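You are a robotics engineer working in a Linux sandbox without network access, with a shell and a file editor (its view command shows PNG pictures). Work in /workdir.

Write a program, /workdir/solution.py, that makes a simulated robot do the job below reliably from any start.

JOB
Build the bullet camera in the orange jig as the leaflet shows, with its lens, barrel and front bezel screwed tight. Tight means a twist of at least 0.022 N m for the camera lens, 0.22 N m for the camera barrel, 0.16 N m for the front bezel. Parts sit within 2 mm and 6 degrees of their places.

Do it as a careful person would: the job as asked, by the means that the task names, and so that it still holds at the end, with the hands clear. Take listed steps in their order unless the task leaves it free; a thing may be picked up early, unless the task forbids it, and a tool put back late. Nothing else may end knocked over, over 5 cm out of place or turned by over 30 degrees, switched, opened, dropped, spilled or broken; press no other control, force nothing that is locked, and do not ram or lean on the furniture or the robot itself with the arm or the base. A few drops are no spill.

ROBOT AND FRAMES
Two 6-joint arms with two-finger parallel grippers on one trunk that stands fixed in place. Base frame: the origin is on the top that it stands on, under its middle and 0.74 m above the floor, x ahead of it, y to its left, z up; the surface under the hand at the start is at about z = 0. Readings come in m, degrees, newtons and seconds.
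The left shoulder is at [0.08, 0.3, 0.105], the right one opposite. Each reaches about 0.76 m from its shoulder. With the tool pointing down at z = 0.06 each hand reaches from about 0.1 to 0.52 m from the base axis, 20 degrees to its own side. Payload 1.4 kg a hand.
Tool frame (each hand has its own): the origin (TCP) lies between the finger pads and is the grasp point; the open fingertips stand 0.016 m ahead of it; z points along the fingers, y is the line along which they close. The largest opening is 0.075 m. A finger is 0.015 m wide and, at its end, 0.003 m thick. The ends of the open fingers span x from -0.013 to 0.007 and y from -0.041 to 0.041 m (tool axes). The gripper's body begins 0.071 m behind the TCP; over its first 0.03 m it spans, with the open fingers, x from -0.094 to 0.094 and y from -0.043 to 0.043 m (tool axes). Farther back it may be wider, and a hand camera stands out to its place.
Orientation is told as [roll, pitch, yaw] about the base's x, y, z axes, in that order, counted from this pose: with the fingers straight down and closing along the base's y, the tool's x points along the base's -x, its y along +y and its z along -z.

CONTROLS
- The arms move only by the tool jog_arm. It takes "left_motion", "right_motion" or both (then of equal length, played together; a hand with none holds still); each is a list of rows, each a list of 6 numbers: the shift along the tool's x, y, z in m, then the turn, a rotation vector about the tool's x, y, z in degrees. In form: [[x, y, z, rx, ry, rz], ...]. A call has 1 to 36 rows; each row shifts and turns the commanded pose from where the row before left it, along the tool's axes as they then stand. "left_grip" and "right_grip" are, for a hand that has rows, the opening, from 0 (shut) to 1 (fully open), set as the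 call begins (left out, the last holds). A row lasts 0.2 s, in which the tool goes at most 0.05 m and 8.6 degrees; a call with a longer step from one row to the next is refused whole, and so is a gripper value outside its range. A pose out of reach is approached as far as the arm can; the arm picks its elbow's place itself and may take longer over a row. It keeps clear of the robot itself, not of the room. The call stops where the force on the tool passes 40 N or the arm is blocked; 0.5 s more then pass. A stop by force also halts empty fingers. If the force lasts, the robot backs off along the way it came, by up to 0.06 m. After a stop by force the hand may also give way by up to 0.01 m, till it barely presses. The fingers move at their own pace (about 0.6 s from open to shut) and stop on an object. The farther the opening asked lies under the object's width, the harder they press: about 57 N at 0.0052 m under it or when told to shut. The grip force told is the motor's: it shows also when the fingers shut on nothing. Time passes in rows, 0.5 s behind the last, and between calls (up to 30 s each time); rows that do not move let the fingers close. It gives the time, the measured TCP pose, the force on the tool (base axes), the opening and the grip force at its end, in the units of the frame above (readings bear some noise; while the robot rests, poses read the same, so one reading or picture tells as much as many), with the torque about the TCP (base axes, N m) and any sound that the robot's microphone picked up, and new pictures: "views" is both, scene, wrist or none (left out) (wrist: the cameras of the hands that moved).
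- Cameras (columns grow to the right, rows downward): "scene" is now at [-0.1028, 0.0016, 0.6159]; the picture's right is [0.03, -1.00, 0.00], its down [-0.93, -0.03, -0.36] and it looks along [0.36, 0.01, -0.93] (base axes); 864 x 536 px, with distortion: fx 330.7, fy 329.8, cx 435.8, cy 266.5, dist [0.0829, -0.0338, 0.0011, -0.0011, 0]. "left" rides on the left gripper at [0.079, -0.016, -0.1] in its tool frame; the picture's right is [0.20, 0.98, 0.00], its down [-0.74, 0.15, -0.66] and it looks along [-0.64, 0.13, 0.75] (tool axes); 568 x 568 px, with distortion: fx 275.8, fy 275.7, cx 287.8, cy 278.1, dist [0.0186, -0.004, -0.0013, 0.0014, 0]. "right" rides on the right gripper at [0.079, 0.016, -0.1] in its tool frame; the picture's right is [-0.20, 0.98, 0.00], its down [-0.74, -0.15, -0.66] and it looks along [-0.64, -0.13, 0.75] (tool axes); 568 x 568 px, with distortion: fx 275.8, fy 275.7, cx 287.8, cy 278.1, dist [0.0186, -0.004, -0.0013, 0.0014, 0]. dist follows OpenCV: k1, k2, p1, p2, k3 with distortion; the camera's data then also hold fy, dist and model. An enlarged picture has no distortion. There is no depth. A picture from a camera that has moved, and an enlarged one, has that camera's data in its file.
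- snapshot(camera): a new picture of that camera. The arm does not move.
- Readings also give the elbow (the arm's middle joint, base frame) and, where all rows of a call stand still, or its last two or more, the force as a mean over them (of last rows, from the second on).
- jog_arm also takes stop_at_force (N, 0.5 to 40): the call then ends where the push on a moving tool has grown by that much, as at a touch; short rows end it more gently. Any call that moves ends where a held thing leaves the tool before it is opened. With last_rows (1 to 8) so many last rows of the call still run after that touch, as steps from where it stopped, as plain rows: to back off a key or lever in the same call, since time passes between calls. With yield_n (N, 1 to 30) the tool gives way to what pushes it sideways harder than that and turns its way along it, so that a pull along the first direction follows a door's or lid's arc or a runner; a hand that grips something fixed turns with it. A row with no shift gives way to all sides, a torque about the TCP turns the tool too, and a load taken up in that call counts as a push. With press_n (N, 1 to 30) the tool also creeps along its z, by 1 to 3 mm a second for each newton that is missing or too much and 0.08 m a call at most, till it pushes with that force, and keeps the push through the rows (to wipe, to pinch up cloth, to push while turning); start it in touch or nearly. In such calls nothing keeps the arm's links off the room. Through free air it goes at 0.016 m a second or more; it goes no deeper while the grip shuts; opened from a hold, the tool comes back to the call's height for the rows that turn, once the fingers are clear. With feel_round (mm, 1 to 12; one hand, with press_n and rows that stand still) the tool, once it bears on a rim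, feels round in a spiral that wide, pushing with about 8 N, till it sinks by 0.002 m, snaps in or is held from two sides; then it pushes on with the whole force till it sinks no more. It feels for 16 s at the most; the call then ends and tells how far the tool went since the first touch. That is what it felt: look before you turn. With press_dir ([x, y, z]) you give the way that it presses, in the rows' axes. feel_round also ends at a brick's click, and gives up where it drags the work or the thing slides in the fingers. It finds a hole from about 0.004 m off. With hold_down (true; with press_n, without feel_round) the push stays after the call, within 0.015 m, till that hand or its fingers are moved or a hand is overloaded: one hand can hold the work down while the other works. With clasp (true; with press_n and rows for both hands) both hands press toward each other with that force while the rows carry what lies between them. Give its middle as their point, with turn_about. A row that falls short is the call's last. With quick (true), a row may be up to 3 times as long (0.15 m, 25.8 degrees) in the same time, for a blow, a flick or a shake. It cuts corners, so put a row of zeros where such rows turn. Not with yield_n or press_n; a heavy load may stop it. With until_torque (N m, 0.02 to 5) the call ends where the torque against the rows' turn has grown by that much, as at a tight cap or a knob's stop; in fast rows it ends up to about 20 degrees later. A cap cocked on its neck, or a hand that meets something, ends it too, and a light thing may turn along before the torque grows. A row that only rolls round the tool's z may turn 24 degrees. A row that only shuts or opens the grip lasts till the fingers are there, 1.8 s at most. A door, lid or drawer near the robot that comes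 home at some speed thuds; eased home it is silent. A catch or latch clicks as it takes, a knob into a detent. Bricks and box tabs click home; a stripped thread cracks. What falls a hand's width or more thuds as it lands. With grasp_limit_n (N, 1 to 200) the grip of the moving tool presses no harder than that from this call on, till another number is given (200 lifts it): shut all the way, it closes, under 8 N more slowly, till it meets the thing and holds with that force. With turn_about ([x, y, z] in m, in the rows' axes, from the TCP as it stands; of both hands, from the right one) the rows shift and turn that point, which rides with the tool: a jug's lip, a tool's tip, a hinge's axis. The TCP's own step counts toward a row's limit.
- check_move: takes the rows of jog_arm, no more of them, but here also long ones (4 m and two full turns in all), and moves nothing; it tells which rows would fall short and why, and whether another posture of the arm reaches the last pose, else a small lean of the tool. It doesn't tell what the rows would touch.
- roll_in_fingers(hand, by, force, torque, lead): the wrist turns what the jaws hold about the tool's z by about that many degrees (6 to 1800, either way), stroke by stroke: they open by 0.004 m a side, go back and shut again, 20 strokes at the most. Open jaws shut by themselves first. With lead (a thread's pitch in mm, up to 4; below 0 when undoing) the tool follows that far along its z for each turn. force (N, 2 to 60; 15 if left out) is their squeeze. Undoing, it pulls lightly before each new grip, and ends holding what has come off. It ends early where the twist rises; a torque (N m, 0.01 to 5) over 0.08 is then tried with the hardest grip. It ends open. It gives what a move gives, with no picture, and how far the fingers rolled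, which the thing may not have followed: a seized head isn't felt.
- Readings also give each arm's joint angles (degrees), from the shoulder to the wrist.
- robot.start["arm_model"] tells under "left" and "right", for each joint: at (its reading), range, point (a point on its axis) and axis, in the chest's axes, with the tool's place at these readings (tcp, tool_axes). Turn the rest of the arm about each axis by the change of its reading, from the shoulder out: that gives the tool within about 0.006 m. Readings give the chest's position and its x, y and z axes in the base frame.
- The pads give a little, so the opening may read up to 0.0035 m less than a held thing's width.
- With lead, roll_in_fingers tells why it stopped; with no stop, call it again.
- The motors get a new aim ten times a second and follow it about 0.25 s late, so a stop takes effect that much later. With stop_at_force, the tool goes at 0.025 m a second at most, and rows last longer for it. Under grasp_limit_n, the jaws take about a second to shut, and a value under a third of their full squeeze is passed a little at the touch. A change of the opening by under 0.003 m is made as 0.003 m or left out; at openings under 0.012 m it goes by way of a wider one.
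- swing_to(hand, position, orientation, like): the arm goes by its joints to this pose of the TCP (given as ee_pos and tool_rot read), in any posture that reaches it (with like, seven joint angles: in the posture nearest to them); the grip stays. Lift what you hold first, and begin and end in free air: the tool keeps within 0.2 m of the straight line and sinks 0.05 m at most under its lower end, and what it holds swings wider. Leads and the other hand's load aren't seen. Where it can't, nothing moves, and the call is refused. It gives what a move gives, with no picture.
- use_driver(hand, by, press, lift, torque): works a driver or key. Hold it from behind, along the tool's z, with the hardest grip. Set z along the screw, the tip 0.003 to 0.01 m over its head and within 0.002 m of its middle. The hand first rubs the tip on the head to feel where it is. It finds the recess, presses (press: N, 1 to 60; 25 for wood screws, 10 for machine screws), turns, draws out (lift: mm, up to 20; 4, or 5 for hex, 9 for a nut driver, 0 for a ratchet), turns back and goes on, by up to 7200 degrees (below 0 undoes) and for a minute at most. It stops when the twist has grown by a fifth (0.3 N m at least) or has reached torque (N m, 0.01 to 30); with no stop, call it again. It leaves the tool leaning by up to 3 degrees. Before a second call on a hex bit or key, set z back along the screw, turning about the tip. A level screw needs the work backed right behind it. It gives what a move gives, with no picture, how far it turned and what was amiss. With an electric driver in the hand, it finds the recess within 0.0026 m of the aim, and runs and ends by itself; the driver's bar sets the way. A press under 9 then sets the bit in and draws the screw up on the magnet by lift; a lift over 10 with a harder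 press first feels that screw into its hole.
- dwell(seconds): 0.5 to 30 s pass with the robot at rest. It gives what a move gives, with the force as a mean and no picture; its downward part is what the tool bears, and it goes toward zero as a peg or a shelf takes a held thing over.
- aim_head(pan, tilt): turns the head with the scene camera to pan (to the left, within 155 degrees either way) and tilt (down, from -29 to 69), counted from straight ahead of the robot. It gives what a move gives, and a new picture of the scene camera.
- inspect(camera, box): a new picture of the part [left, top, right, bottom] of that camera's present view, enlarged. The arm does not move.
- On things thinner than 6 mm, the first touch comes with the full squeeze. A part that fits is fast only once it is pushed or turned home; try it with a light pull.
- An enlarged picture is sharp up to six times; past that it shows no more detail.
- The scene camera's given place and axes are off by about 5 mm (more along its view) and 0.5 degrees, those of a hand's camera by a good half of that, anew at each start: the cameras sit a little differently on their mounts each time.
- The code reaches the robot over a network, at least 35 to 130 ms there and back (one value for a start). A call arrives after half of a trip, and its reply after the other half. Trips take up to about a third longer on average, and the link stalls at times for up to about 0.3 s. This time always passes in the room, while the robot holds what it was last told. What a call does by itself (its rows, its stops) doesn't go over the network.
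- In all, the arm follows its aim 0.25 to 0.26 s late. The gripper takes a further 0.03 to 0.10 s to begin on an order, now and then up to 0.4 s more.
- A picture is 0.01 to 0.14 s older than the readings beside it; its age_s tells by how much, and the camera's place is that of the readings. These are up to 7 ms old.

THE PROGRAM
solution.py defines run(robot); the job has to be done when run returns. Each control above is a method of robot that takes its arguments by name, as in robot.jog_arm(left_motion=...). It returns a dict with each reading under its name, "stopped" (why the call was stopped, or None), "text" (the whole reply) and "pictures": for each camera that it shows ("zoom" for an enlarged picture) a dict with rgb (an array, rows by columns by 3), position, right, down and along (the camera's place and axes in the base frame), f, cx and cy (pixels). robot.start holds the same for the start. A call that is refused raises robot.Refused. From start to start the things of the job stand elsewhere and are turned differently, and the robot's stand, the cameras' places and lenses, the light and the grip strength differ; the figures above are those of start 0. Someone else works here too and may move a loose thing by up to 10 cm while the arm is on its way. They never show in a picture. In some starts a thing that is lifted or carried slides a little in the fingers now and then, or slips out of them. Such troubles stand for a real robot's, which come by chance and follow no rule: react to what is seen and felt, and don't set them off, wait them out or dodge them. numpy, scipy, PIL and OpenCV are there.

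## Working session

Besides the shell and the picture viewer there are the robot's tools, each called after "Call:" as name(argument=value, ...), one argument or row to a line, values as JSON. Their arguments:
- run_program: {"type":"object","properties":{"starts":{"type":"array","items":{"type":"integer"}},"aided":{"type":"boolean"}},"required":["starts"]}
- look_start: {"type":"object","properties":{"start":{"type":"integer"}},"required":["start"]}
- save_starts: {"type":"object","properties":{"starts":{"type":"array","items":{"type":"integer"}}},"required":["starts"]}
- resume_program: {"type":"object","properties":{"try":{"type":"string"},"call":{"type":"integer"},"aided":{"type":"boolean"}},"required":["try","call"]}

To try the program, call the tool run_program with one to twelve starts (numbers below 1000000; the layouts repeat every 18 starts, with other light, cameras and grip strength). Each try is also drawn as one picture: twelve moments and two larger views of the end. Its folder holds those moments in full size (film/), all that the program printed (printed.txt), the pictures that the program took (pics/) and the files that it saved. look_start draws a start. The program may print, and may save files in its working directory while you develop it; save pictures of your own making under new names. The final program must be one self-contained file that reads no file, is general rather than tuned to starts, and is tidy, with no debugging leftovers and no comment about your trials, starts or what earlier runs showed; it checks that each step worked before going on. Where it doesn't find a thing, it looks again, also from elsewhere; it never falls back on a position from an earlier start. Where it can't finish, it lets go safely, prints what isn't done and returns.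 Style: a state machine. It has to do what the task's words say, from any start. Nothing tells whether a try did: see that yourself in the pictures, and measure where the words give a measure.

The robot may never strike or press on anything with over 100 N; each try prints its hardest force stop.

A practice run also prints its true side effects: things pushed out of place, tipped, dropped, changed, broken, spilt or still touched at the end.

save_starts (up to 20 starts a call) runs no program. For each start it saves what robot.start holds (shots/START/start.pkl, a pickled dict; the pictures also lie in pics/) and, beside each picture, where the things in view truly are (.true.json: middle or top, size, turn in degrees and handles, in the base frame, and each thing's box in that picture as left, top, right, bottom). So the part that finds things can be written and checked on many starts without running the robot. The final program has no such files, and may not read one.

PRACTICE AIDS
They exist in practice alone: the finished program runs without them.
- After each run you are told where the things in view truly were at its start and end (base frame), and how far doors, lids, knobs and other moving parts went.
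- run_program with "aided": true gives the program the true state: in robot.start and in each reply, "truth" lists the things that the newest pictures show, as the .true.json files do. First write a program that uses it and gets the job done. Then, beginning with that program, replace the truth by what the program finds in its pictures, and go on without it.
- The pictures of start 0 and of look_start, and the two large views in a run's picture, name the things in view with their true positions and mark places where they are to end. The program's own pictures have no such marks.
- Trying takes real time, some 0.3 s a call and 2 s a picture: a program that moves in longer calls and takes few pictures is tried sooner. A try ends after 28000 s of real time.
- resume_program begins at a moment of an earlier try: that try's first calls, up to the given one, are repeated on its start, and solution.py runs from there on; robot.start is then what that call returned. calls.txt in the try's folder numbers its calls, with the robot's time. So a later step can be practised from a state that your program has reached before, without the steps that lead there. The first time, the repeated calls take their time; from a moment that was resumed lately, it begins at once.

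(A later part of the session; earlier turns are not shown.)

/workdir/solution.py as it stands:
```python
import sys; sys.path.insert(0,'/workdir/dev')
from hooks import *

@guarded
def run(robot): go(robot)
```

```bash
cd /workdir; ls; wc -l src/*.py; cat full.sh; cat build.sh; cat sm.sh; cat lg.sh; cat v.sh
```

```text
build.sh
dev
full.sh
lg.sh
mont.py
pics
rep.py
runs
shots
sm.sh
solution.py
src
start0
t.py
v.sh
   111 src/a_geom.py
   153 src/b1_shape.py
   160 src/b2_kinds.py
   108 src/c_arm.py
   171 src/d_vision.py
   107 src/e_search.py
   117 src/f_belief.py
   225 src/g_hand.py
   199 src/h_scene.py
   205 src/i_plan.py
   544 src/j_job.py
  2100 total
#!/bin/bash
# full.sh [run call [until]]: dev solution that runs the whole job, or from a checkpoint
cd /workdir; ./build.sh; a=""; [ -n "$1" ] && a=",('$1',$2)"
cat > solution.py <<EOT
import sys; sys.path.insert(0,'/workdir/dev')
from hooks import *
${3:+until($3)}
@guarded
def run(robot): go(robot$a)
EOT
#!/bin/bash
cd /workdir; cat src/*.py > dev/main.py; python3 -c "import sys; sys.path.insert(0,'dev'); import main"
#!/bin/bash
# sm.sh run: anomalies in each log
for d in $(ls -dv /workdir/runs/$1*); do echo "## $(basename $d) $(grep '==' $d/log.txt | tail -1 | cut -c1-50)"; grep "Setback\|CHECK\|set aside\|EXC\|Not done\|stopped in.*\(left the\|force\|block\)\|reach,\|sound\|thud" $d/log.txt | sed "s/  */ /g; s/F \[.*\] w/w/; s/\['stop.*//" | cut -c1-${2:-150} | head -${3:-12}; done
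#!/bin/bash
# lg.sh [run] [width]: log of the last (or given) run; plain jogs are left out unless ALL=1
d=/workdir/runs/$1; [ -n "$1" -a -d "$d" ] || d=$(ls -d /workdir/runs/$1* | tail -1); cat $d/log.txt | sed "s/'grasp_limit_n'/lim/; s/'left_grip'/g/; s/'right_grip'/g/; s/  */ /g; s/\[ /[/g; s/ \]/]/g; s/\['stop.*//" | awk -v all=$ALL '/^\[[0-9]*\] jog [lr] [0-9]* F/ && !/stop|reach/ && !all {p=$0; next} /^\[[0-9]*\] z / && p {sub(/.* F /,"F ",p); sub(/ t .*/,"",p); $0=$0" "p} {print; p=""}' | cut -c1-${2:-200}
#!/bin/bash
# v.sh run width n1 n2 ... : montage of fit pictures
d=/workdir/runs/$1; [ -n "$1" -a -d "$d" ] || d=$(ls -d /workdir/runs/$1* | tail -1); w=$2; shift; shift; rm -f /tmp/m.png; fs=""
for n in "$@"; do fs="$fs $(ls $d/fit/$(printf %03d $n)_*)"; done
python3 /workdir/mont.py $((1800/w < $# ? 1800/w : $#)) $w $fs
```

```bash
cd /workdir; cat src/j_job.py
```

```text
class Pilot(Planner):
    """Takes the hands through the air."""

    def park(self, hand):
        goal = hand.arm.true_pose(self.parked(hand))
        if norm(hand.error(goal)) > 10:
            self.travel(hand, goal, has_way=False)

    def travel(self, hand, goal, has_way=True):
        """Takes a hand to a pose. If it has the right of way, the other hand, when empty, makes room."""
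        other = self.other(hand)
        yielding = [other] if has_way and not other.load else []
        for path in islice(self.routes(hand, goal, self.scene.solids(hand, hand.load, *yielding) + [TABLE]), 3):
            if yielding and self.clearance(hand, path, other.solids()).min() < 25:
                self.park(other)
            if hand.can_follow(path):
                hand.expect_no(hand.follow(path, rest=2))
                hand.trim(0.35)
                return
            if yielding:
                self.park(other)
        hand.troubles.append(goal)
        raise NoWay(f"no free way was found for the {hand.side} hand")

    def go_and_see(self, hand, things, distance, **wishes):
        """Takes a hand to where its camera sees the things; tells whether there was a way."""
        for pose in self.viewpoints(hand, things, distance, **wishes)[:5]:
            with suppress(NoWay):
                if norm(hand.error(pose)) > 1:
                    self.travel(hand, pose)
                return True
        return False

    def withdraw(self, hand, height):
        """Takes a hand straight up, till it is clear of this height."""
        tool = hand.pose
        rise = self.raised(hand, tool, height)[2, 3] - tool[2, 3]
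        steps = lift(np.linspace(0, rise, 2 + int(rise / 10))[1:])
        return hand.glide(*(self.raised(hand, step @ tool, -np.inf) for step in steps), pace=7, rest=2)

    def scout(self, thing):
        """Seeks a thing with the hands' cameras, first where the head can't see; tells whether it was found."""
        scene = self.scene
        solids = scene.solids(thing)
        spots = table_grid(15) + 8 * Z
        spots = spots[np.min([shape.distance(apply(inv(pose), spots)) for shape, pose in solids], axis=0) > 4]
        plain = in_sight(spots, scene.head.pose[:3, 3], solids)
        spots = spots[np.argsort(norm(spots - thing.middle) + 200 * plain)]
        for _ in range(12):
            spot = spots[0]
            hand = min(scene.hands, key=lambda hand: norm(spot - hand.arm.foot))
            thing.unknown.value[:] = shift(spot)
            unseen = norm(spots - spot) > 40
            if self.go_and_see(hand, [thing], 260):
                view = hand.camera.look(spot + 110 * np.array([X, -X, Y, -Y]))
                if scene.find(thing, hand.camera, [view], thorough=True, rival=0.5):
                    return True
                unseen &= ~view.clear(apply(inv(view.pose), spots), scene.solids(thing))
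            spots = spots[unseen]
            if not len(spots):
                break
        return False


# ---------------------------------------------------------------- the job

@dataclass
class Thread:
    pitch: float
    squeeze: float  # newtons with which it is run down, so that the fingers slip when it is home
    torque: float   # N m to which it is tightened: what is asked, and a margin for the wrist's friction
    TURNS = 3


@dataclass
class Step:
    """One part's place in the camera, with the heights of its foot in the tail cap's axes."""
    kind: Kind
    guides: tuple           # what is looked at to put it there; it is centred on the first
    entry: float            # where it first meets what is there
    release: float          # where the fingers let go
    seat: float             # where it is home
    x: float = 0
    thread: Thread = None


STEPS = (Step(CAP, (JIG,), 8, 0, 0),
         Step(RING, (CAP,), 39, 36.2, 23.2),
         Step(POWER, (CAP,), 77, 40, 39),
         Step(BRASS, (CAP, POWER), 77, 40.6, 40.6, x=-17),
         Step(BRASS, (CAP, POWER), 77, 40.6, 40.6, x=17),
         Step(SENSOR, (CAP, POWER), 77, 53, 53),
         Step(LENS, (SENSOR,), 66.6, 63.2, 60.2, thread=Thread(1, 12, 0.08)),
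         Step(NYLON, (SENSOR,), 77, 63.5, 54.5, x=-17),
         Step(NYLON, (SENSOR,), 77, 63.5, 54.5, x=17),
         Step(DIODES, (SENSOR, LENS), 90, 68.3, 68.3),
         Step(HOOD, (LENS, DIODES), 90, 74, 74),
         Step(BARREL, (DIODES, CAP), 92, 31.2, 26.7, thread=Thread(1.5, 5, 0.45)),
         Step(BEZEL, (BARREL,), 92, 89.4, 84.9, thread=Thread(1.5, 5, 0.33)))
POCKET_FLOOR = 10
BUILDING_SPACE = Shape().box((18, 13), 10, 22).tube(31, 21.5, 110)


class Job:
    """The state machine. Each state is a method that gives the next state, or None at the end."""
    SETBACKS_A_STEP = 12

    def __init__(self, robot):
        self.scene = Scene(robot)
        self.pilot = Pilot(self.scene)
        self.fitted = []
        self.setbacks = 0
        self.part = self.move = None
        self.hand = self.scene.hands[0]
        self.making_room = False
        self.turned = 0

    def run(self):
        state = self.begin
        while state:
            try:
                state = state()
            except Setback as setback:
                print(f"Setback: {setback}.")
                self.hand.troubles.append(self.hand.pose)
                state = self.recover
            if state in (self.recover, self.set_aside):
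                self.setbacks += 1
                if self.setbacks > self.SETBACKS_A_STEP:
                    state = self.finish

    # ------------------------------------------------------------ what the states share

    @property
    def step(self):
        return STEPS[len(self.fitted)]

    @property
    def guides(self):
        return [self.scene.the(kind) for kind in self.step.guides]

    @property
    def loose(self):
        return [thing for thing in self.scene.things if thing.kind.grip and thing not in self.fitted]

    def goal(self, height):
        """The pose of the step's part with its foot at this height of the camera."""
        if self.step.kind is CAP:
            return self.scene.the(JIG).pose @ lift(POCKET_FLOOR + height)
        base = self.scene.the(CAP).pose
        base = base @ turn(Z, 0 if base[0, 1] > 0 else np.pi)
        centre = apply(inv(base), self.guides[0].middle)[0]
        return base @ shift([centre[0] + self.step.x, centre[1], height])

    def holding(self, goal):
        """The tool pose that puts the held part at the goal, in the turn nearest to its present one."""
        twist, symmetry = yaw_of(inv(goal) @ self.part.pose), self.part.kind.symmetry
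        if symmetry:
            twist = np.round(twist * symmetry / (2 * np.pi)) * 2 * np.pi / symmetry
        return goal @ turn(Z, twist) @ inv(self.part.unknown.value)

    def sits_at(self, lowest, highest):
        """Whether the part sits straight in its place, with its foot between these heights."""
        miss = inv(self.goal(0)) @ self.part.pose
        return lowest - 3 < miss[2, 3] < highest + 1.6 and norm(miss[:2, 3]) < 3 and tilt_of(miss) < 5 * DEG

    def sits(self):
        return self.sits_at(self.step.seat, self.step.release if self.step.thread else self.step.seat)

    def is_over_its_place(self):
        return self.part.kind is self.step.kind and norm((self.part.middle - self.goal(0)[:3, 3])[:2]) < 8

    def allow_for_play(self):
        """Allows for the tail cap having shifted in its pocket."""
        if self.fitted:
            self.fitted[0].unknown.loosen(spread(0.7, 0.05, 0.1, 1))

    def look_at_work(self, least=0.35):
        """Measures the part and its guides with both hands' cameras; tells whether the part was seen."""
        scene, things = self.scene, [*self.guides, self.part]
        seen = scene.look(self.hand.camera, *things, least=least)[-1]
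        watcher = self.pilot.other(self.hand).camera
        if watcher.faces(self.part.middle):
            return scene.look(watcher, *things, least=least)[-1] or seen
        return scene.look(scene.head.camera, *things, wary=True)[-1] or seen

    def open_fingers(self):
        self.hand.grip(2 * (self.part.kind.grip[0] + PLAY))

    def lower(self, tool):
        """Lowers the hand in short steps to the tool pose; gives how far above it the hand was held up."""
        hand = self.hand
        heights = np.linspace(hand.error(tool)[2], 0, 2 + int(abs(hand.error(tool)[2]) / 3.5))
        for height in heights[1:]:
            before = hand.error(tool)[2]
            stopped = hand.glide(lift(height) @ tool, pace=1.8, rest=1)
            above = hand.error(tool)[2]
            if stopped or above > max(height + 3, before - 1.5):
                break
        return hand.error(tool)[2]

    def plan(self):
        """The move that takes the part to its place, or else to where it is out of the way and handier."""
        part, step, pilot = self.part, self.step, self.pilot

        def to_its_place(start):
            return pilot.move(part, start, self.goal(step.release), step.entry + 5 - step.release)

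        spots = (spot for spot in pilot.resting_places(part)
                 if tilt_of(spot) < DEG or part.kind is not step.kind or to_its_place(spot))
        moves = (pilot.move(part, part.pose, spot, 10, aside=True) for spot in spots)
        return not self.making_room and to_its_place(part.pose) or next(filter(None, moves), None)

    # ------------------------------------------------------------ getting ready

    def begin(self):
        for hand in self.scene.hands:
            hand.follow(np.array([hand.joints, self.pilot.parked(hand)]))
        self.scene.head.aim(0, 58)
        self.scene.survey()
        return self.choose

    def calibrate(self):
        """Shows a hand's camera the fixtures from several sides, which reveals the arm's errors."""
        scene, hand = self.scene, self.hand
        jig = scene.the(JIG)
        boards = [scene.the(kind) for kind in (RIBBED_BOARD, PEG_BOARD) if scene.the(kind).found]
        board = min(boards or [jig], key=lambda thing: norm(thing.middle - hand.arm.foot))
        fingers = sightings = 0
        hand.grip(50)
        for thing, distance, swing in (jig, 270, 0), (board, 250, -50), (board, 230, 50), (jig, 210, 70), (jig, 210, -70):
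            direction = apply(turn(Z, swing * DEG), unit(hand.arm.foot - thing.middle))[0] + 2 * Z
            if self.pilot.go_and_see(hand, [thing], distance, direction=direction):
                fingers += fingers < 2 and scene.look_at_fingers(hand)
                doubt = scene.belief.doubt(hand.camera.guess().inverse() @ thing.guess())
                sightings += bool(scene.look(hand.camera, thing, margin=8 + 2 * np.sqrt(np.trace(doubt[:3, :3])))[0])
        self.pilot.park(hand)
        if sightings < 3 or not fingers:
            raise Setback(f"the {hand.side} arm could not be calibrated")
        hand.calibrated = True
        return self.choose

    def choose(self):
        """Decides what is to be done next."""
        scene = self.scene
        if len(self.fitted) == len(STEPS):
            return self.finish
        self.part = scene.the(JIG)
        if not self.part.found:
            return self.search
        for self.hand in scene.hands:
            if not self.hand.calibrated:
                return self.calibrate
        site = [(BUILDING_SPACE, self.part.pose)]
        self.part = min((part for part in self.loose if part.kind is self.step.kind),
                        key=lambda part: (not part.found, norm(part.middle - self.goal(0)[:3, 3])))
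        if not self.part.found:
            return self.search
        if self.part.kind is RING and self.is_over_its_place() and not self.sits():
            return self.centre_ring
        obstacles = [part for part in self.loose
                     if part.found and part is not self.part and gap(part.shape, part.pose, site) < 1]
        self.making_room = bool(obstacles)
        self.part = max(obstacles, key=lambda part: part.top, default=self.part)
        return self.approach

    def search(self):
        for hand in self.scene.hands:
            self.pilot.park(hand)
        self.scene.survey()
        if not self.part.found and not self.pilot.scout(self.part):
            self.part.mistaken_at.clear()
            raise Setback(f"the {self.part.kind.name} was not found")
        return self.choose

    # ------------------------------------------------------------ fetching a part

    def approach(self):
        """Brings a hand over the part and looks at it closely."""
        part, before = self.part, self.part.pose
        self.move = self.plan()
        if self.move:
            self.hand, self.making_room = self.move.hand, self.move.aside
            self.pilot.travel(self.hand, self.pilot.raised(self.hand, part.pose @ self.move.grasp, part.top + 15))
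            self.open_fingers()
        else:
            self.hand = min(self.scene.hands, key=lambda hand: norm(part.middle - hand.arm.foot))
            self.pilot.go_and_see(self.hand, [part], 180)
            for other in self.loose:
                if other.found and 0 < norm(other.middle - part.middle) < 80 and self.hand.camera.faces(other.middle):
                    self.scene.examine(self.hand.camera, other)
        if not self.scene.examine(self.hand.camera, part):
            raise Setback(f"the {part.kind.name} is not where it was")
        if part.kind is self.step.kind and self.sits():
            return self.seated
        if norm(np.diff(apply(np.array([before, part.pose]), part.shape.skin), axis=0)).max() > 6:
            raise Setback(f"the {part.kind.name} lies otherwise than it seemed to")
        if not self.move:
            raise Setback(f"there is no way to take the {part.kind.name}")
        descent = np.linspace(self.hand.aimed_joints, self.hand.joints_for(part.pose @ self.move.grasp), 5)
        if not self.hand.can_follow(descent):
            raise Setback(f"the {self.hand.side} arm does not get down to the {part.kind.name}")
        return self.grasp

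    def grasp(self):
        scene, hand, part = self.scene, self.hand, self.part
        hand.settle(self.pilot.raised(hand, part.pose @ self.move.grasp, part.top + 5), 1)
        if not scene.look(hand.camera, part)[0]:
            raise Setback(f"the {part.kind.name} has moved")
        tool = part.pose @ self.move.grasp
        hand.glide(lift(min(15, hand.error(tool)[2])) @ tool, pace=5)
        if self.lower(tool) > 3:
            raise Setback(f"the fingers did not get round the {part.kind.name}")
        hand.settle(tool, 0.7, 2)
        hand.grip(0, part.kind.squeeze)
        if not hand.grips(part):
            raise Setback(f"the fingers missed the {part.kind.name}")
        scene.take_in_hand(hand, part)
        return self.lift

    def lift(self):
        hand, part = self.hand, self.part
        rises = np.arange(22, 80, 5)
        free = gap(part.shape, lift(rises) @ part.pose, self.scene.solids(part, *self.scene.hands)) > 6
        hand.expect_no(self.pilot.withdraw(hand, part.pose[2, 3] + rises[free.argmax()]))
        if not self.scene.look(hand.camera, part, least=0.35, any_turn=True)[0] or not hand.grips(part):
            raise Setback(f"the {part.kind.name} is not in the fingers as it should be")
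        return self.set_aside if self.making_room else self.carry

    def set_aside(self):
        """Puts the held part on the table."""
        hand, part, pilot = self.hand, self.part, self.pilot
        tool = pilot.putting_down(hand, [self.move.goal] if self.move.aside else [])
        pilot.travel(hand, pilot.raised(hand, tool, 12))
        self.lower(tool)
        self.open_fingers()
        hand.load = None
        part.pass_to(None, spread(1, 2, 2, 2))
        pilot.withdraw(hand, part.top + 15)
        self.scene.examine(hand.camera, part)
        print(f"The {part.kind.name} was set aside.")
        return self.choose

    # ------------------------------------------------------------ fitting a part

    def carry(self):
        """Brings the part over its place, and the other hand's camera beside it."""
        hand, part, step, pilot = self.hand, self.part, self.step, self.pilot
        tool = self.move.goal @ inv(part.unknown.value)
        if not pilot.can_place(hand, tool, step.entry + 3 - step.release):
            return self.set_aside
        pilot.travel(hand, pilot.raised(hand, tool, max(thing.top for thing in self.fitted + self.guides) + 8))
        self.scene.look(hand.camera, *self.guides, part, least=0.35)
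        hand.expect_no(hand.glide(self.holding(self.goal(step.entry + 4)), pace=5))
        pilot.go_and_see(pilot.other(hand), [self.guides[0], part], 250,
                         avoid=hand.camera.guess().pose[:3, 3] - part.middle)
        return self.insert

    def insert(self):
        """Lowers the part to its place; where it is held up, it is lifted, measured and tried again."""
        hand, part, step = self.hand, self.part, self.step
        press = 1 if step.thread or step.release == step.seat else 0
        for attempt in range(5):
            aside = shift(apply(turn(Z, 2.4 * attempt), 0.7 * max(0, attempt - 1) * X)[0])
            if not self.look_at_work():
                raise Setback(f"the {part.kind.name} is not seen in the fingers")
            hand.settle(aside @ self.holding(self.goal(step.entry + 1.5)), 0.8)
            self.scene.look(hand.camera, *self.guides, part, least=0.35)
            hand.settle(aside @ self.holding(self.goal(step.entry + 1.5)))
            short = self.lower(aside @ self.holding(self.goal(step.release - press)))
            if short < (3 if step.thread else 3.7 + press) or not hand.grips(part):
                return self.let_go
            hand.glide(self.holding(self.goal(step.entry + 3)), pace=3, rest=1)
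            self.allow_for_play()
            part.loosen(spread(0.3, 1, 2, 0.5))
        raise Setback(f"the {part.kind.name} does not go on")

    def let_go(self):
        hand, part, step = self.hand, self.part, self.step
        self.open_fingers()
        hand.load = None
        fall = 0 if step.thread else (inv(self.goal(step.seat)) @ part.pose)[2, 3]
        part.pass_to(self.fitted[0] if self.fitted else self.guides[0], spread(0.7, 2 + abs(fall) / 3, 1.5, 1.5))
        part.unknown.value[:] = lift(-fall) @ part.unknown.value
        return self.check

    def centre_ring(self):
        """Frees a ring that hangs on the tail cap's neck, by a light pinch of the shoulder under it."""
        ring, cap, pilot = self.part, self.fitted[0], self.pilot

        def merit(choice):
            tools = lift([0, 15]) @ cap.pose @ choice[1]
            return min(*choice[0].arm.slack(tools), 2 * DEG) + abs(tools[0, :3, 1] @ ring.pose[:3, 2]) / 10

        hand, hold = max(product(self.scene.hands, lift(4) @ grasps(CAP)[:, :3, 0].reshape(-1, 4, 4)), key=merit)
        self.hand = hand
        pilot.travel(hand, pilot.raised(hand, cap.pose @ hold, cap.top + 8))
        hand.grip(hand.WIDEST)
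        self.scene.look(hand.camera, cap, ring)
        hand.expect_no(hand.glide(lift(15) @ cap.pose @ hold, pace=5))
        if self.lower(cap.pose @ hold) < 3:
            hand.grip(0, 6)
            hand.grip(hand.WIDEST)
            ring.put(lift(self.step.seat), spread(1, 3, 6, 1), cap)
        return self.check

    def check(self):
        """Lifts the hand off, and makes sure that the part sits."""
        self.allow_for_play()
        self.pilot.withdraw(self.hand, max(thing.top for thing in self.fitted + [self.part]) + 20)
        if not self.look_at_work(least=0.5) or not self.sits():
            raise Setback(f"the {self.part.kind.name} does not sit in its place")
        return self.seated

    def seated(self):
        if self.step.thread and not (self.part.tight and self.sits_at(self.step.seat, self.step.seat)):
            return self.reach_for_thread
        print(f"The {self.part.kind.name} is {'tight' if self.step.thread else 'in place'}.")
        self.fitted.append(self.part)
        self.setbacks = 0
        for hand in self.scene.hands:
            hand.troubles.clear()
        return self.choose

    # ------------------------------------------------------------ screwing

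    def arc(self, hand):
        """The longest row of upright tool poses, clockwise round the part, that a hand can pass through."""
        part = self.part
        axis = shift(part.middle) @ shift(-self.goal(0)[:3, 3]) @ self.goal(-part.shape.middle[2])
        tools = axis @ grasps(part.kind)[0, 0, 0] @ turn(Z, np.arange(0, 360, 5) * DEG)
        free = hand.arm.slack(lift([[0], [4]]) @ tools).min(0) > DEG
        order = np.roll(np.arange(len(tools)), -free.argmin())
        row = max(np.split(order, np.flatnonzero(~free[order])), key=len)[1:]
        return tools[row[max(0, len(row) - 41) // 2:][:41]]

    def reach_for_thread(self):
        """Puts the open fingers of the better placed hand round the part."""
        part, pilot = self.part, self.pilot
        self.hand = hand = max(self.scene.hands, key=lambda hand: len(self.arc(hand)) + 3 * (hand is self.hand))
        if len(self.arc(hand)) < 6:
            raise Setback(f"no hand can turn the {part.kind.name}")
        pilot.park(pilot.other(hand))
        pilot.travel(hand, pilot.raised(hand, max(self.arc(hand), key=hand.arm.slack), part.top + 12))
        self.open_fingers()
        if not self.scene.look(hand.camera, *self.guides, part)[-1] or not self.sits():
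            raise Setback(f"the {part.kind.name} has left its place")
        tool = min(self.arc(hand), key=lambda tool: abs(yaw_of(inv(hand.pose) @ tool)))
        hand.settle(pilot.raised(hand, tool, part.top + 4), 1)
        hand.expect_no(hand.glide(pilot.raised(hand, lift(8) @ tool, 0), tool, pace=4, rest=1))
        part.tight, self.turned = False, 0
        return self.run_down

    def swing_back(self):
        """Turns the open hand back to the start of its arc, and gives the arc."""
        hand, arc = self.hand, self.arc(self.hand)
        way = hand.joints_for(arc[::-1])
        way = way[way[:, 5] <= max(hand.joints[5], way[-1, 5])]
        hand.expect_no(hand.follow(np.vstack([hand.aimed_joints, way]), pace=8, rest=1))
        hand.settle(arc[0], 0.7, 2)
        return arc

    def grip_to_turn(self, force):
        self.hand.grip(0, force)
        if not self.hand.grips(self.part):
            raise Setback(f"the fingers missed the {self.part.kind.name}")

    def run_down(self):
        """One stroke with a light grip, which ends early if the thread gets stiff."""
        hand, part, thread = self.hand, self.part, self.step.thread
        arc = self.swing_back()
        self.grip_to_turn(thread.squeeze)
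        way = hand.joints_for(lift(-np.linspace(0, 1.2, len(arc))) @ arc)
        stiff = hand.follow(np.vstack([hand.aimed_joints, way]), pace=8, rest=1, until_torque=min(0.08, thread.torque * 0.6))
        if not hand.grips(part):
            raise Setback(f"the {part.kind.name} has left the fingers")
        turns = (yaw_of(inv(arc[0]) @ hand.pose) + 0.1) % (2 * np.pi) / (2 * np.pi)
        self.turned += turns
        part.unknown.value[2, 3] = max(self.step.seat, part.unknown.value[2, 3] - thread.pitch * turns)
        self.open_fingers()
        return self.tighten if stiff or self.turned > thread.TURNS + 0.2 else self.run_down

    def tighten(self):
        """Turns on in small steps with a firm grip, bearing down, till the wrist feels the torque twice."""
        hand, part, thread = self.hand, self.part, self.step.thread
        start = self.swing_back()[0]
        twists = []
        for angle in np.arange(1, 21) * 2 * DEG:
            if len(twists) == 3:
                self.grip_to_turn(30 if thread.torque > 0.2 else 20)
            hand.expect_no(hand.glide(lift(-1.5 * (len(twists) >= 3)) @ start @ turn(Z, angle), rest=2))
            twists.append(hand.reading("wrist_torque")[2])
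            felt = np.array(twists[3:]) - np.mean(twists[:3])
            part.tight = len(felt) > 1 and felt[-2:].min() > thread.torque
            if part.tight or len(felt) > 6 and felt[-3:].mean() < 0.4 * thread.torque:
                break
        self.open_fingers()
        self.turned += 0.25
        if part.tight:
            part.loosen(spread(0.3, 1.5, 0.5, 0))
            return self.check
        if self.turned > 3 * thread.TURNS:
            raise Setback(f"the {part.kind.name} does not get tight")
        return self.run_down

    # ------------------------------------------------------------ trouble, and the end

    def recover(self):
        """Sorts out what the hand holds, and takes up the work again."""
        hand, part = self.hand, self.part
        self.allow_for_play()
        if hand.load:
            hand.grip(0, part.kind.squeeze)
            if hand.grips(part):
                part.loosen(spread(1, 2, 4, 1))
                self.making_room |= self.setbacks % 3 == 0
                return self.lift
            if self.fitted and self.is_over_its_place() and not self.making_room:
                return self.let_go
            hand.load = None
            part.lose()
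        hand.grip(hand.opening + 2 * PLAY * (hand.reading("grip_force") > 1))
        self.pilot.withdraw(hand, 125)
        hand.trim(0.8)
        return self.choose

    def finish(self):
        """Puts down what is held, takes the hands clear and reports."""
        if self.hand.load:
            with suppress(Setback):
                self.pilot.withdraw(self.hand, 125)
                self.set_aside()
        for hand in self.hand, self.pilot.other(self.hand):
            with suppress(Setback):
                hand.grip(hand.opening + 2 * PLAY)
                self.pilot.park(hand)
        undone = [step.kind.name for step in STEPS[len(self.fitted):]]
        print(f"Not done: {', '.join(undone)}." if undone else "The camera is built.")


def run(robot):
    Job(robot).run()
```

```bash
cd /workdir; cat src/h_scene.py src/i_plan.py
```

```text
# ---------------------------------------------------------------- what is where

class Scene:
    """The things on the table and the robot among them, kept up to date by looking."""
    # Large and distinct things are sought first, so that they can't be taken for the small ones.
    KINDS = (LEAFLET, JIG, RIBBED_BOARD, PEG_BOARD, BARREL, CAP, RING, DIODES, BEZEL, POWER, SENSOR,
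             HOOD, LENS, BRASS, BRASS, NYLON, NYLON)

    def __init__(self, robot):
        self.link, self.belief = Link(robot), Belief()
        self.head = Head(self.link, self.belief)
        self.hands = [Hand(self.link, self.belief, side) for side in ARM_FEET]
        self.things = [Thing(self.belief, kind) for kind in self.KINDS]

    def the(self, kind):
        return next(thing for thing in self.things if thing.kind is kind)

    def solids(self, *without):
        """The (shape, pose) of everything known but these things and hands."""
        return ([TRUNK] + [solid for hand in self.hands if hand not in without for solid in hand.solids()]
                + [(thing.shape, thing.pose) for thing in self.things if thing.found and thing not in without])

    def _measure(self, view, shape, predict, others, reach=0, turns=()):
        """Fits a shape near its predicted pose in the camera's axes, also turned by so many degrees.

        Gives the fit and its noise.
        """
        guess = predict()
        doubt = self.belief.doubt(guess)
        reach = max(reach, 3 * np.sqrt(np.trace(doubt[:3, :3])))
        loose = 9 * doubt + spread(1, 1, 1, 1)

        def better(fit, starts):
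            fits = [fit] + [view.match(shape, start, loose, others) for start in starts]
            return max(fits, key=lambda rival: rival.score * min(1, 4 * rival.share_seen) + 0.02 * (rival is fit))

        fit = better(view.match(shape, guess.pose, loose, others),
                     [pose for _, pose in view.slide(shape, guess.pose, min(reach, 60), count=2)])
        if fit.score < 0.5 and doubt[3, 3] > (3 * DEG) ** 2:
            leans = turn(np.vstack([Shape.ring(lean * DEG, 0, count=8) for lean in (12, 24, 36)]))
            starts = [view.slide(shape, pose, min(reach, 60))[0]
                      for pose in guess.pose @ shift(shape.middle) @ leans @ shift(-shape.middle)]
            fit = better(fit, [pose for _, pose in sorted(starts, key=lambda start: -start[0])[:3]])
        if turns and doubt[5, 5] > (0.8 * DEG) ** 2:
            fit = better(fit, fit.pose @ turn(Z, np.array(turns) * DEG))
        eye = inv(fit.pose)[:3, 3]
        noise = 4 * inv(fit.information + inv(spread(100, 100, 300, 300)))
        noise[:3, :3] += (np.outer(eye, eye) * (0.002 + 0.25 / shape.radius) ** 2
                          + np.eye(3) * (0.1 ** 2 + eye @ eye * 3e-4 ** 2))
        about_middle = adjoint(shift(shape.middle))
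        return fit, noise + about_middle @ spread(0, 0, 0.2 + 8 / shape.radius, 0.2) @ about_middle.T

    def sight(self, camera, view, thing, least=0.45, reach=0, wary=False, any_turn=False):
        """Measures a thing in a view. Gives its score: 0 if it is not there, None if it is out of sight.

        Unless wary, a good fit far from the expected pose is taken for the thing having moved.
        """
        def predict():
            return camera.guess().inverse() @ thing.guess()

        view.pose = camera.guess().pose
        others = self.solids(thing)
        points, _, _, lengths = view.outline(thing.shape, predict().pose)
        if lengths[view.clear(apply(predict().pose, points), others)].sum() < 0.2:
            return None
        turns = []
        if thing.kind.grip and thing.kind.symmetry:
            turns = [-9, -6, -3, 3, 6, 9, *range(12, any_turn * 360 // thing.kind.symmetry - 6, 6)]
        fit, noise = self._measure(view, thing.shape, predict, others, reach, turns)
        if fit.score < least or fit.share_seen < 0.15:
            return 0
        surprise = self.belief.surprise(predict(), fit.pose, noise)
        if surprise < 5.5:
            noise *= max(1, surprise / 2.5) ** 2
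        elif wary or fit.score < least + 0.1 or thing.kind is JIG:
            return 0
        else:
            thing.unknown.value[:] = thing.unknown.value @ turn(Z, yaw_of(inv(predict().pose) @ fit.pose))
            thing.loosen(spread(5, 3, 5, 10) if thing.kind.grip else spread(5, 0, 0, 3))
        self.belief.observe(predict, fit.pose, noise)
        return fit.score

    def look(self, camera, *things, margin=8, **options):
        """Takes one picture of the things and measures them; gives their scores."""
        points = np.vstack([apply(thing.pose, thing.shape.skin) for thing in things])
        view = camera.look(np.vstack([points + margin * way for way in (X, -X, Y, -Y)]))
        return [self.sight(camera, view, thing, **options) for thing in things]

    def look_at_fingers(self, hand):
        """Measures where a hand's camera sits, by the outlines of its own fingers."""
        shape = finger_shape(hand.opening)

        def predict():
            return hand.camera.mount.guess().inverse()

        view = hand.camera.look(apply(hand.pose, 1.2 * shape.skin))
        fit, noise = self._measure(view, shape, predict, ())
        if fit.score > 0.8 and self.belief.surprise(predict(), fit.pose, noise) < 5:
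            self.belief.observe(predict, fit.pose, noise)
            return True
        return False

    def examine(self, camera, part):
        """Looks closely at a loose part, and round it if it is not as expected; tells whether it was seen."""
        part.loosen(spread(2, 2, 1, 2))
        score = self.look(camera, part, margin=12, reach=10, any_turn=True)[0] or 0
        if score < 0.65:
            around = camera.look(part.middle + (part.shape.radius + 90) * np.array([X, -X, Y, -Y]))
            if not self.find(part, camera, [around], rival=score) and not score:
                part.lose()
                part.mistaken_at.append(part.middle)
                return False
        self.rest(part)
        return True

    def rest(self, part):
        """Takes a part to rest on what is just under it, and to stand upright if it nearly does."""
        pose, sure = part.pose, inv(spread(1000, 1000, 1000, 1000))
        upright = shift(part.middle) @ turn(Z, yaw_of(pose)) @ shift(-part.shape.middle)
        level = spread(1000, 1000, 0.15, 1000)
        if tilt_of(pose) < 5 * DEG and self.belief.surprise(part.guess(), upright, level) < 4:
            pose, sure = upright, inv(level)
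        poses = lift(np.arange(3, -4, -0.1)) @ pose
        contact = (gap(part.shape, poses, self.solids(part, *self.hands) + [TABLE]) < 0.05).argmax()
        if contact:
            pose = poses[contact]
            sure[:3, :3] += np.outer(pose[2, :3], pose[2, :3]) / 0.4 ** 2
        self.belief.observe(part.guess, pose, inv(sure))

    def take_in_hand(self, hand, part):
        """Takes in that the pads hold a part by its middle, with its axis in their plane."""
        part.pass_to(hand, spread(0.7, 0.4, 1, 1))
        hand.load = part
        if not part.kind.wall:
            held = part.unknown.value @ lift(part.kind.grip[1])
            point = self.belief.certain(inv(part.unknown.value) @ shift(held[:3, 3]))
            centred = shift(held[:3, 3] * [1, 0, 1]) @ turn(np.cross(held[:3, 2], -held[1, 2] * Y))
            across = np.r_[0, 0, 0, np.cross(held[:3, 2], Y)]
            sure = np.diag([1e-4, 1 / 0.2 ** 2, 1e-4, 1, 1, 1]) + np.outer(across, across) / (0.7 * DEG) ** 2
            self.belief.observe(lambda: part.unknown.guess() @ point, centred, inv(sure))

    def tiles(self):
        """Pictures from the head that cover the work area."""
        return [self.head.camera.look(np.array([[x, y - 250, 0], [x, y + 250, 0]]))
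                for x in (130, 400) for y in (-340, 0, 310)]

    def find(self, thing, camera, views, thorough=False, rival=0):
        """Seeks a thing in the views and looks closely at the likeliest spots; tells whether it was found."""
        kind, solids = thing.kind, self.solids(thing)
        best = 0, None, None
        parts = [(Shape().hull(other.shape.skin), other.pose) for other in self.things
                 if other.found and other.kind.grip and other is not thing and other.shape.radius > 0.9 * kind.shape.radius]

        def on_a_part(view, place):
            eye = view.pose[:3, 3]
            return not in_sight(np.array([2 * place - eye]), eye, parts)[0]

        def is_new(view, place):
            twins = [other.middle for other in self.things if other.found and other.kind is kind and other is not thing]
            sight = unit(place - view.pose[:3, 3])
            return all(norm(np.cross(sight, place - known)) > 7 for known in twins + thing.mistaken_at)

        spots = (spot for spot in propose(views, kind, solids, thorough)
                 if is_new(*spot) and (thorough or not on_a_part(*spot)))
        for view, place in islice(spots, 8 if thorough else 3):
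            if kind is not LEAFLET:
                view = camera.look(place + (thing.shape.radius + 12) * np.array([X, -X, Y, -Y]))
            score, pose = identify(view, kind, place, solids)
            if not score or not is_new(view, apply(pose, thing.shape.middle)[0]):
                continue
            score *= 0.65 if on_a_part(view, place) else 1
            best = max(best, (score, pose, view), key=lambda hit: hit[0])
            if score > 0.6:
                break
        score, pose, view = best
        if score < max(0.45 if thorough else 0.55, rival + 0.03):
            return False
        if not kind.grip or tilt_of(pose) < 4 * DEG:
            pose = shift(pose[:3, 3]) @ turn(Z, yaw_of(pose))
        rested = rest_along_sight(view, thing.shape, pose, solids if kind.grip else ())
        thing.put(pose if rested is None else rested, spread(8, 2.5, 4, 5) if kind.grip else spread(10, 0.1, 0.05, 3))
        self.sight(camera, view, thing, least=0.35)
        return True

    def survey(self):
        """Checks from the head that the loose things are where they were, and seeks those that aren't."""
        camera, tiles = self.head.camera, self.tiles()
        for thing in self.things:
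            if thing.found and not thing.carrier and thing.kind not in (JIG, LEAFLET):
                thing.found = self.look(camera, thing)[0] != 0
        overview = None
        for thing in self.things:
            if not thing.found:
                if not thing.kind.grip:
                    overview = overview or [camera.look(np.array([[100, -450, 0], [100, 450, 0], [700, 0, 260]]))]
                views = tiles if thing.kind.grip else overview
                self.find(thing, camera, views) or self.find(thing, camera, views, thorough=True)


# ---------------------------------------------------------------- planning

AZIMUTHS = np.arange(0, 360, 15) * DEG
PITCHES = np.r_[0, np.outer([7, 14, 22, 30, 40, 48, 56, 61, 75, 90, 105, 130], [1, -1]).ravel()] * DEG
OFFSETS = np.array([[0, 0, 0], [0, 0, -1.5], [0, 0, -3], [0, 0, -4.5], [-2.5, 0, 0], [3.5, 0, 0]])
PLAY = 4  # between a part and each open finger


@cache
def grasps(kind):
    """The tool poses, in a part's axes, that hold it: by azimuth, pitch and offset."""
    _, height, past = kind.grip
    return (turn(Z, AZIMUTHS)[:, None, None] @ shift([0, kind.wall, height]) @ turn(Y, np.pi + PITCHES)[:, None]
            @ shift(OFFSETS + (past - FINGERTIP) * Z))


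@cache
def weakness(kind):
    """What speaks against each pitch and offset because little of the pads bears on the part."""
    x, z = (axis.ravel() for axis in np.meshgrid(np.arange(-17, 7, 0.5), np.arange(0, FINGERTIP, 0.25)))
    inside = np.clip(np.min([FINGERTIP - z, 7 - x, 0.75 * (x + 17.6) - 0.66 * z], axis=0) / 3, 0, 1)
    pad = np.c_[x, np.full(x.size, kind.grip[0] - 0.7), z]
    contact = (kind.shape.distance(apply(grasps(kind)[0], pad)) < 0) @ inside
    share = np.minimum(contact / contact[0, 0], 1)
    return np.where(share > 0.3, 3 * (1 - share) + norm(OFFSETS) / 3, np.inf)


@dataclass
class Move:
    """How a part gets from where it is to a goal."""
    cost: float
    hand: Hand
    grasp: np.ndarray
    goal: np.ndarray
    aside: bool = False  # whether the goal is a resting place


class Planner:
    """Chooses grasps, viewpoints and ways that keep the arms clear of everything known."""
    PARKED = np.array([80, 18, 72, 78, 0, 0]) * DEG

    def __init__(self, scene):
        self.scene = scene
        self.random = np.random.default_rng(0)

    def other(self, hand):
        return next(other for other in self.scene.hands if other is not hand)

    def parked(self, hand):
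        return self.PARKED * [hand.outward, 1, 1, 1, 1, 1]

    def clearance(self, hand, joints, solids=None):
        """The room around a hand, its load and its forearm at each set of joint angles."""
        solids = solids or self.scene.solids(hand, hand.load) + [TABLE]
        poses = hand.arm.true_pose(joints)
        bodies = [(hand.shape, poses)] + hand.arm.links(joints)[1:]
        if hand.load:
            bodies.append((hand.load.shape, poses @ hand.load.unknown.value))
        return np.min([gap(hand.shape, hand.arm.read_pose(joints), FOOT_BOXES),
                       *(gap(shape, where, solids) for shape, where in bodies)], axis=0)

    @staticmethod
    def raised(hand, pose, height):
        """The pose, with the fingertips and their load at least that high, leaning as far as the arm needs."""
        lowest = apply(pose, hand.shape.skin)[:, 2].min()
        if hand.load:
            lowest = min(lowest, apply(pose @ hand.load.unknown.value, hand.load.shape.skin)[:, 2].min())
        pose = lift(max(0.0, height - lowest)) @ pose
        angles = np.array(sorted(range(69, -30, -3), key=abs)) * DEG
        leans = turned(pose, unit(np.cross(pose[:3, 3] - hand.arm.foot, Z)), angles)
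        return leans[np.minimum(hand.arm.slack(leans), DEG).argmax()]

    def routes(self, hand, goal, solids):
        """Yields paths of joint angles that lead a hand to the goal pose, over and round the solids."""
        start, end = hand.aimed_joints, hand.joints_for(goal)
        low = [0] if norm(hand.error(goal)[:2]) < 50 else [40] if hand.load else []
        narrow = []
        for attempt, height in enumerate(low + [85, 120, 160] + [130] * 25):
            vias = [hand.joints_for(self.raised(hand, pose, height)) for pose in (hand.pose, goal)]
            if attempt > 3:
                vias.insert(1, np.mean(vias, 0) + self.random.normal(0, [15, 15, 15, 10, 5, 30]) * DEG)
            corners = np.clip([start, *vias, end], *hand.arm.limits)
            if not np.isfinite(corners).all():
                continue
            path = hand.arm.confine(np.concatenate([np.linspace(a, b, 2 + int(abs(b - a).max() / DEG / 2))
                                                    for a, b in zip(corners, corners[1:])]))
            path = np.vstack([start, path])
            room = self.clearance(hand, path, solids)
            places = hand.arm.true_pose(path)[:, :3, 3]
            needed = [room[at] - 1 + 0.15 * np.maximum(norm(places - places[at]) - 30, 0) for at in (0, -1)]
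            lack = (np.minimum(18, np.minimum(*needed)) - room).max()
            if lack <= 0:
                yield path
            elif lack < 8:
                narrow.append((lack, path))
        yield from (path for _, path in sorted(narrow, key=lambda way: way[0]))

    def viewpoints(self, hand, things, distance, direction=None, avoid=None):
        """Tool poses from which the hand's camera sees the things well, the best first.

        It looks from about that distance, from the given direction, or across the direction to avoid.
        """
        count = 6000
        middle = np.mean([thing.middle for thing in things], 0)
        yaw, pitch, roll = (self.random.uniform(-1, 1, (count, 3)) * [180, 45, 20] * DEG).T
        poses = turn(Z, yaw) @ turn(Y, np.pi + pitch) @ turn(X, roll)
        sight = unit(np.c_[self.random.uniform([-0.5, -0.7], [0.5, 0.1], (count, 2)), np.ones(count)])
        sight = sight * distance * self.random.uniform(0.9, 1.7, (count, 1))
        poses[:, :3, 3] = middle - apply(poses @ hand.camera.mount.value, sight[:, None])[:, 0]
        poses = poses[(hand.arm.slack(poses) > 5 * DEG) & (poses[:, 2, 3] > 75)]
        poses = np.concatenate([[hand.pose], poses])
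        eyes = (poses @ hand.camera.mount.value)[:, :3, 3]
        cost = norm(eyes - middle) / distance + 0.1 * norm(hand.joints_for(poses) - hand.joints)
        if direction is not None:
            cost += 2 * norm(unit(eyes - middle) - unit(direction))
        if avoid is not None:
            cost += 1.5 * (unit(eyes - middle) @ unit(avoid)) ** 2
            cost[0] -= 0.3
        order = np.argsort(cost)[:1200]
        order = order[self.clearance(hand, hand.joints_for(poses[order])) > 28][:40]
        for thing in things:
            solids, pose = self.scene.solids(hand, thing), thing.pose
            for index in order:
                points = apply(pose, thing.shape.outline(apply(inv(pose), eyes[index])[0])[0])
                seen = in_sight(points, eyes[index], solids + [(hand.shape, poses[index])])
                cost[index] += 3 * (1 - seen.mean()) / len(things)
        return poses[order[cost[order].argsort()]]

    @staticmethod
    def _strain(hand, tools, rise):
        """What speaks against each tool pose, from which the hand has to rise so far, for the arm."""
        slack = np.minimum(hand.arm.slack(tools), hand.arm.slack(lift(rise) @ tools)) / DEG
        lean = (np.pi - tilt_of(tools)) / DEG
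        cost = lean / 15 + 3 / np.clip(slack, 2, 12) + 0.3 * hand.arm.joints_for(tools)[..., 5] ** 2
        for trouble in hand.troubles:
            cost += 5 * np.exp(-(((tools - trouble) / [1, 1, 1, 100]) ** 2).sum((-2, -1)))
        return np.where((slack > 1) & (lean < 62), cost, np.inf)

    def _crowding(self, hand, kind, tools, solids):
        """What speaks against each tool pose for lack of room, with the fingers open and shut."""
        joints, other = hand.arm.joints_for(tools), self.other(hand)
        opened, shut = (hand_shape(round(2 * (kind.grip[0] + play))) for play in (PLAY, 0))
        robot = FOOT_BOXES + other.arm.links(self.parked(other))
        room = np.min([gap(opened, tools, solids), gap(shut, tools, solids),
                       gap(opened, hand.arm.read_pose(joints), robot) - 6,
                       *(gap(shape, frames, solids) - 5 for shape, frames in hand.arm.links(joints)[1:])], axis=0)
        return np.where(room > 0.7, 6 / np.clip(room, 0.7, 8) - 0.75, np.inf)

    def can_place(self, hand, tool, rise):
        """Whether a hand has the reach and the room to bring its load down to this tool pose."""
        solids = self.scene.solids(hand.load, *self.scene.hands) + [TABLE]
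        return hand.arm.slack(lift([0, rise]) @ tool).min() > -0.5 * DEG and gap(hand.shape, tool, solids) > -1

    def move(self, part, start, goal, rise, aside=False):
        """The best Move of a part from start to the goal, which it has to come down to by rise; None if there is none."""
        solids = self.scene.solids(part, *self.scene.hands) + [TABLE]
        holds, count = grasps(part.kind), len(AZIMUTHS)
        twists = np.arange(0, count, 1 if aside else count // (part.kind.symmetry or count))
        ends = (np.arange(count) + twists[:, None]) % count
        uphill = turn(Z, 0 if part.kind.symmetry else np.arctan2(start[2, 1], start[2, 0]))
        best = Move(np.inf, None, None, None)
        for hand in self.scene.hands:
            tools = np.array([start @ uphill @ holds, goal @ holds])
            costs = np.array([self._strain(hand, *end) for end in zip(tools, (25, rise))]) + weakness(part.kind) / 2
            unchecked = np.isfinite(costs)
            while True:
                totals = costs[0] + costs[1][ends]
                twist, *hold = np.unravel_index(np.argsort(totals, None)[:40], totals.shape)
                chosen = np.zeros_like(unchecked)
                chosen[0][tuple(hold)] = chosen[1][ends[twist, hold[0]], hold[1], hold[2]] = True
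                chosen &= unchecked
                if totals.min() >= best.cost or not chosen.any():
                    break
                costs[chosen] += self._crowding(hand, part.kind, tools[chosen], solids)
                unchecked &= ~chosen
            if totals.min() < best.cost:
                best = Move(totals.min(), hand, uphill @ holds[tuple(hold)][0],
                            goal @ turn(Z, AZIMUTHS[twists[twist[0]]]) @ inv(uphill), aside)
        return best if best.hand else None

    def resting_places(self, part):
        """Yields poses on the bare table with room for a part and a hand: standing, or else lying."""
        spots = table_grid(15)
        feet = np.where(spots[:, 1:2] > 0, ARM_FEET["left"], ARM_FEET["right"])
        space = Shape().tube(part.shape.radius + 25, 0, 120, rims=(0, 0))
        room = gap(space, shift(spots), self.scene.solids(part, *self.scene.hands))
        cost = np.where(room > 0, norm(spots - part.middle) + abs(spots[:, 1]) - 8 * room, np.inf)
        handiest = [np.argsort(cost + 3 * abs(norm(spots - feet) - reach))[rank]
                    for reach, rank in ((280, 0), (200, 0), (360, 0), (280, 20), (170, 10))]
        yield from shift(spots[handiest])
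        for swing, spot in product((60, -60, 0, 100, -100, 150, -150) if part.kind.may_lie else (), handiest):
            topple = turn(np.cross(Z, unit(feet[spot] - spots[spot])), np.pi / 2) @ shift(-part.shape.middle)
            yield shift(spots[spot] + part.kind.grip[0] * Z) @ turn(Z, swing * DEG) @ topple

    def putting_down(self, hand, planned):
        """The tool pose that puts a hand's load on the table, in one of the planned poses if it can."""
        for place in chain(planned, self.resting_places(hand.load)):
            tools = place @ turn(Z, AZIMUTHS) @ inv(hand.load.unknown.value)
            cost = self._strain(hand, tools, 10)
            for tool in tools[cost.argsort()[:np.isfinite(cost).sum()]]:
                clear = self.raised(hand, tool, 0)
                if clear[2, 3] < tool[2, 3] + 8 and self.can_place(hand, clear, 10):
                    return clear
        raise NoWay(f"there is no place to put the {hand.load.kind.name} down")
```

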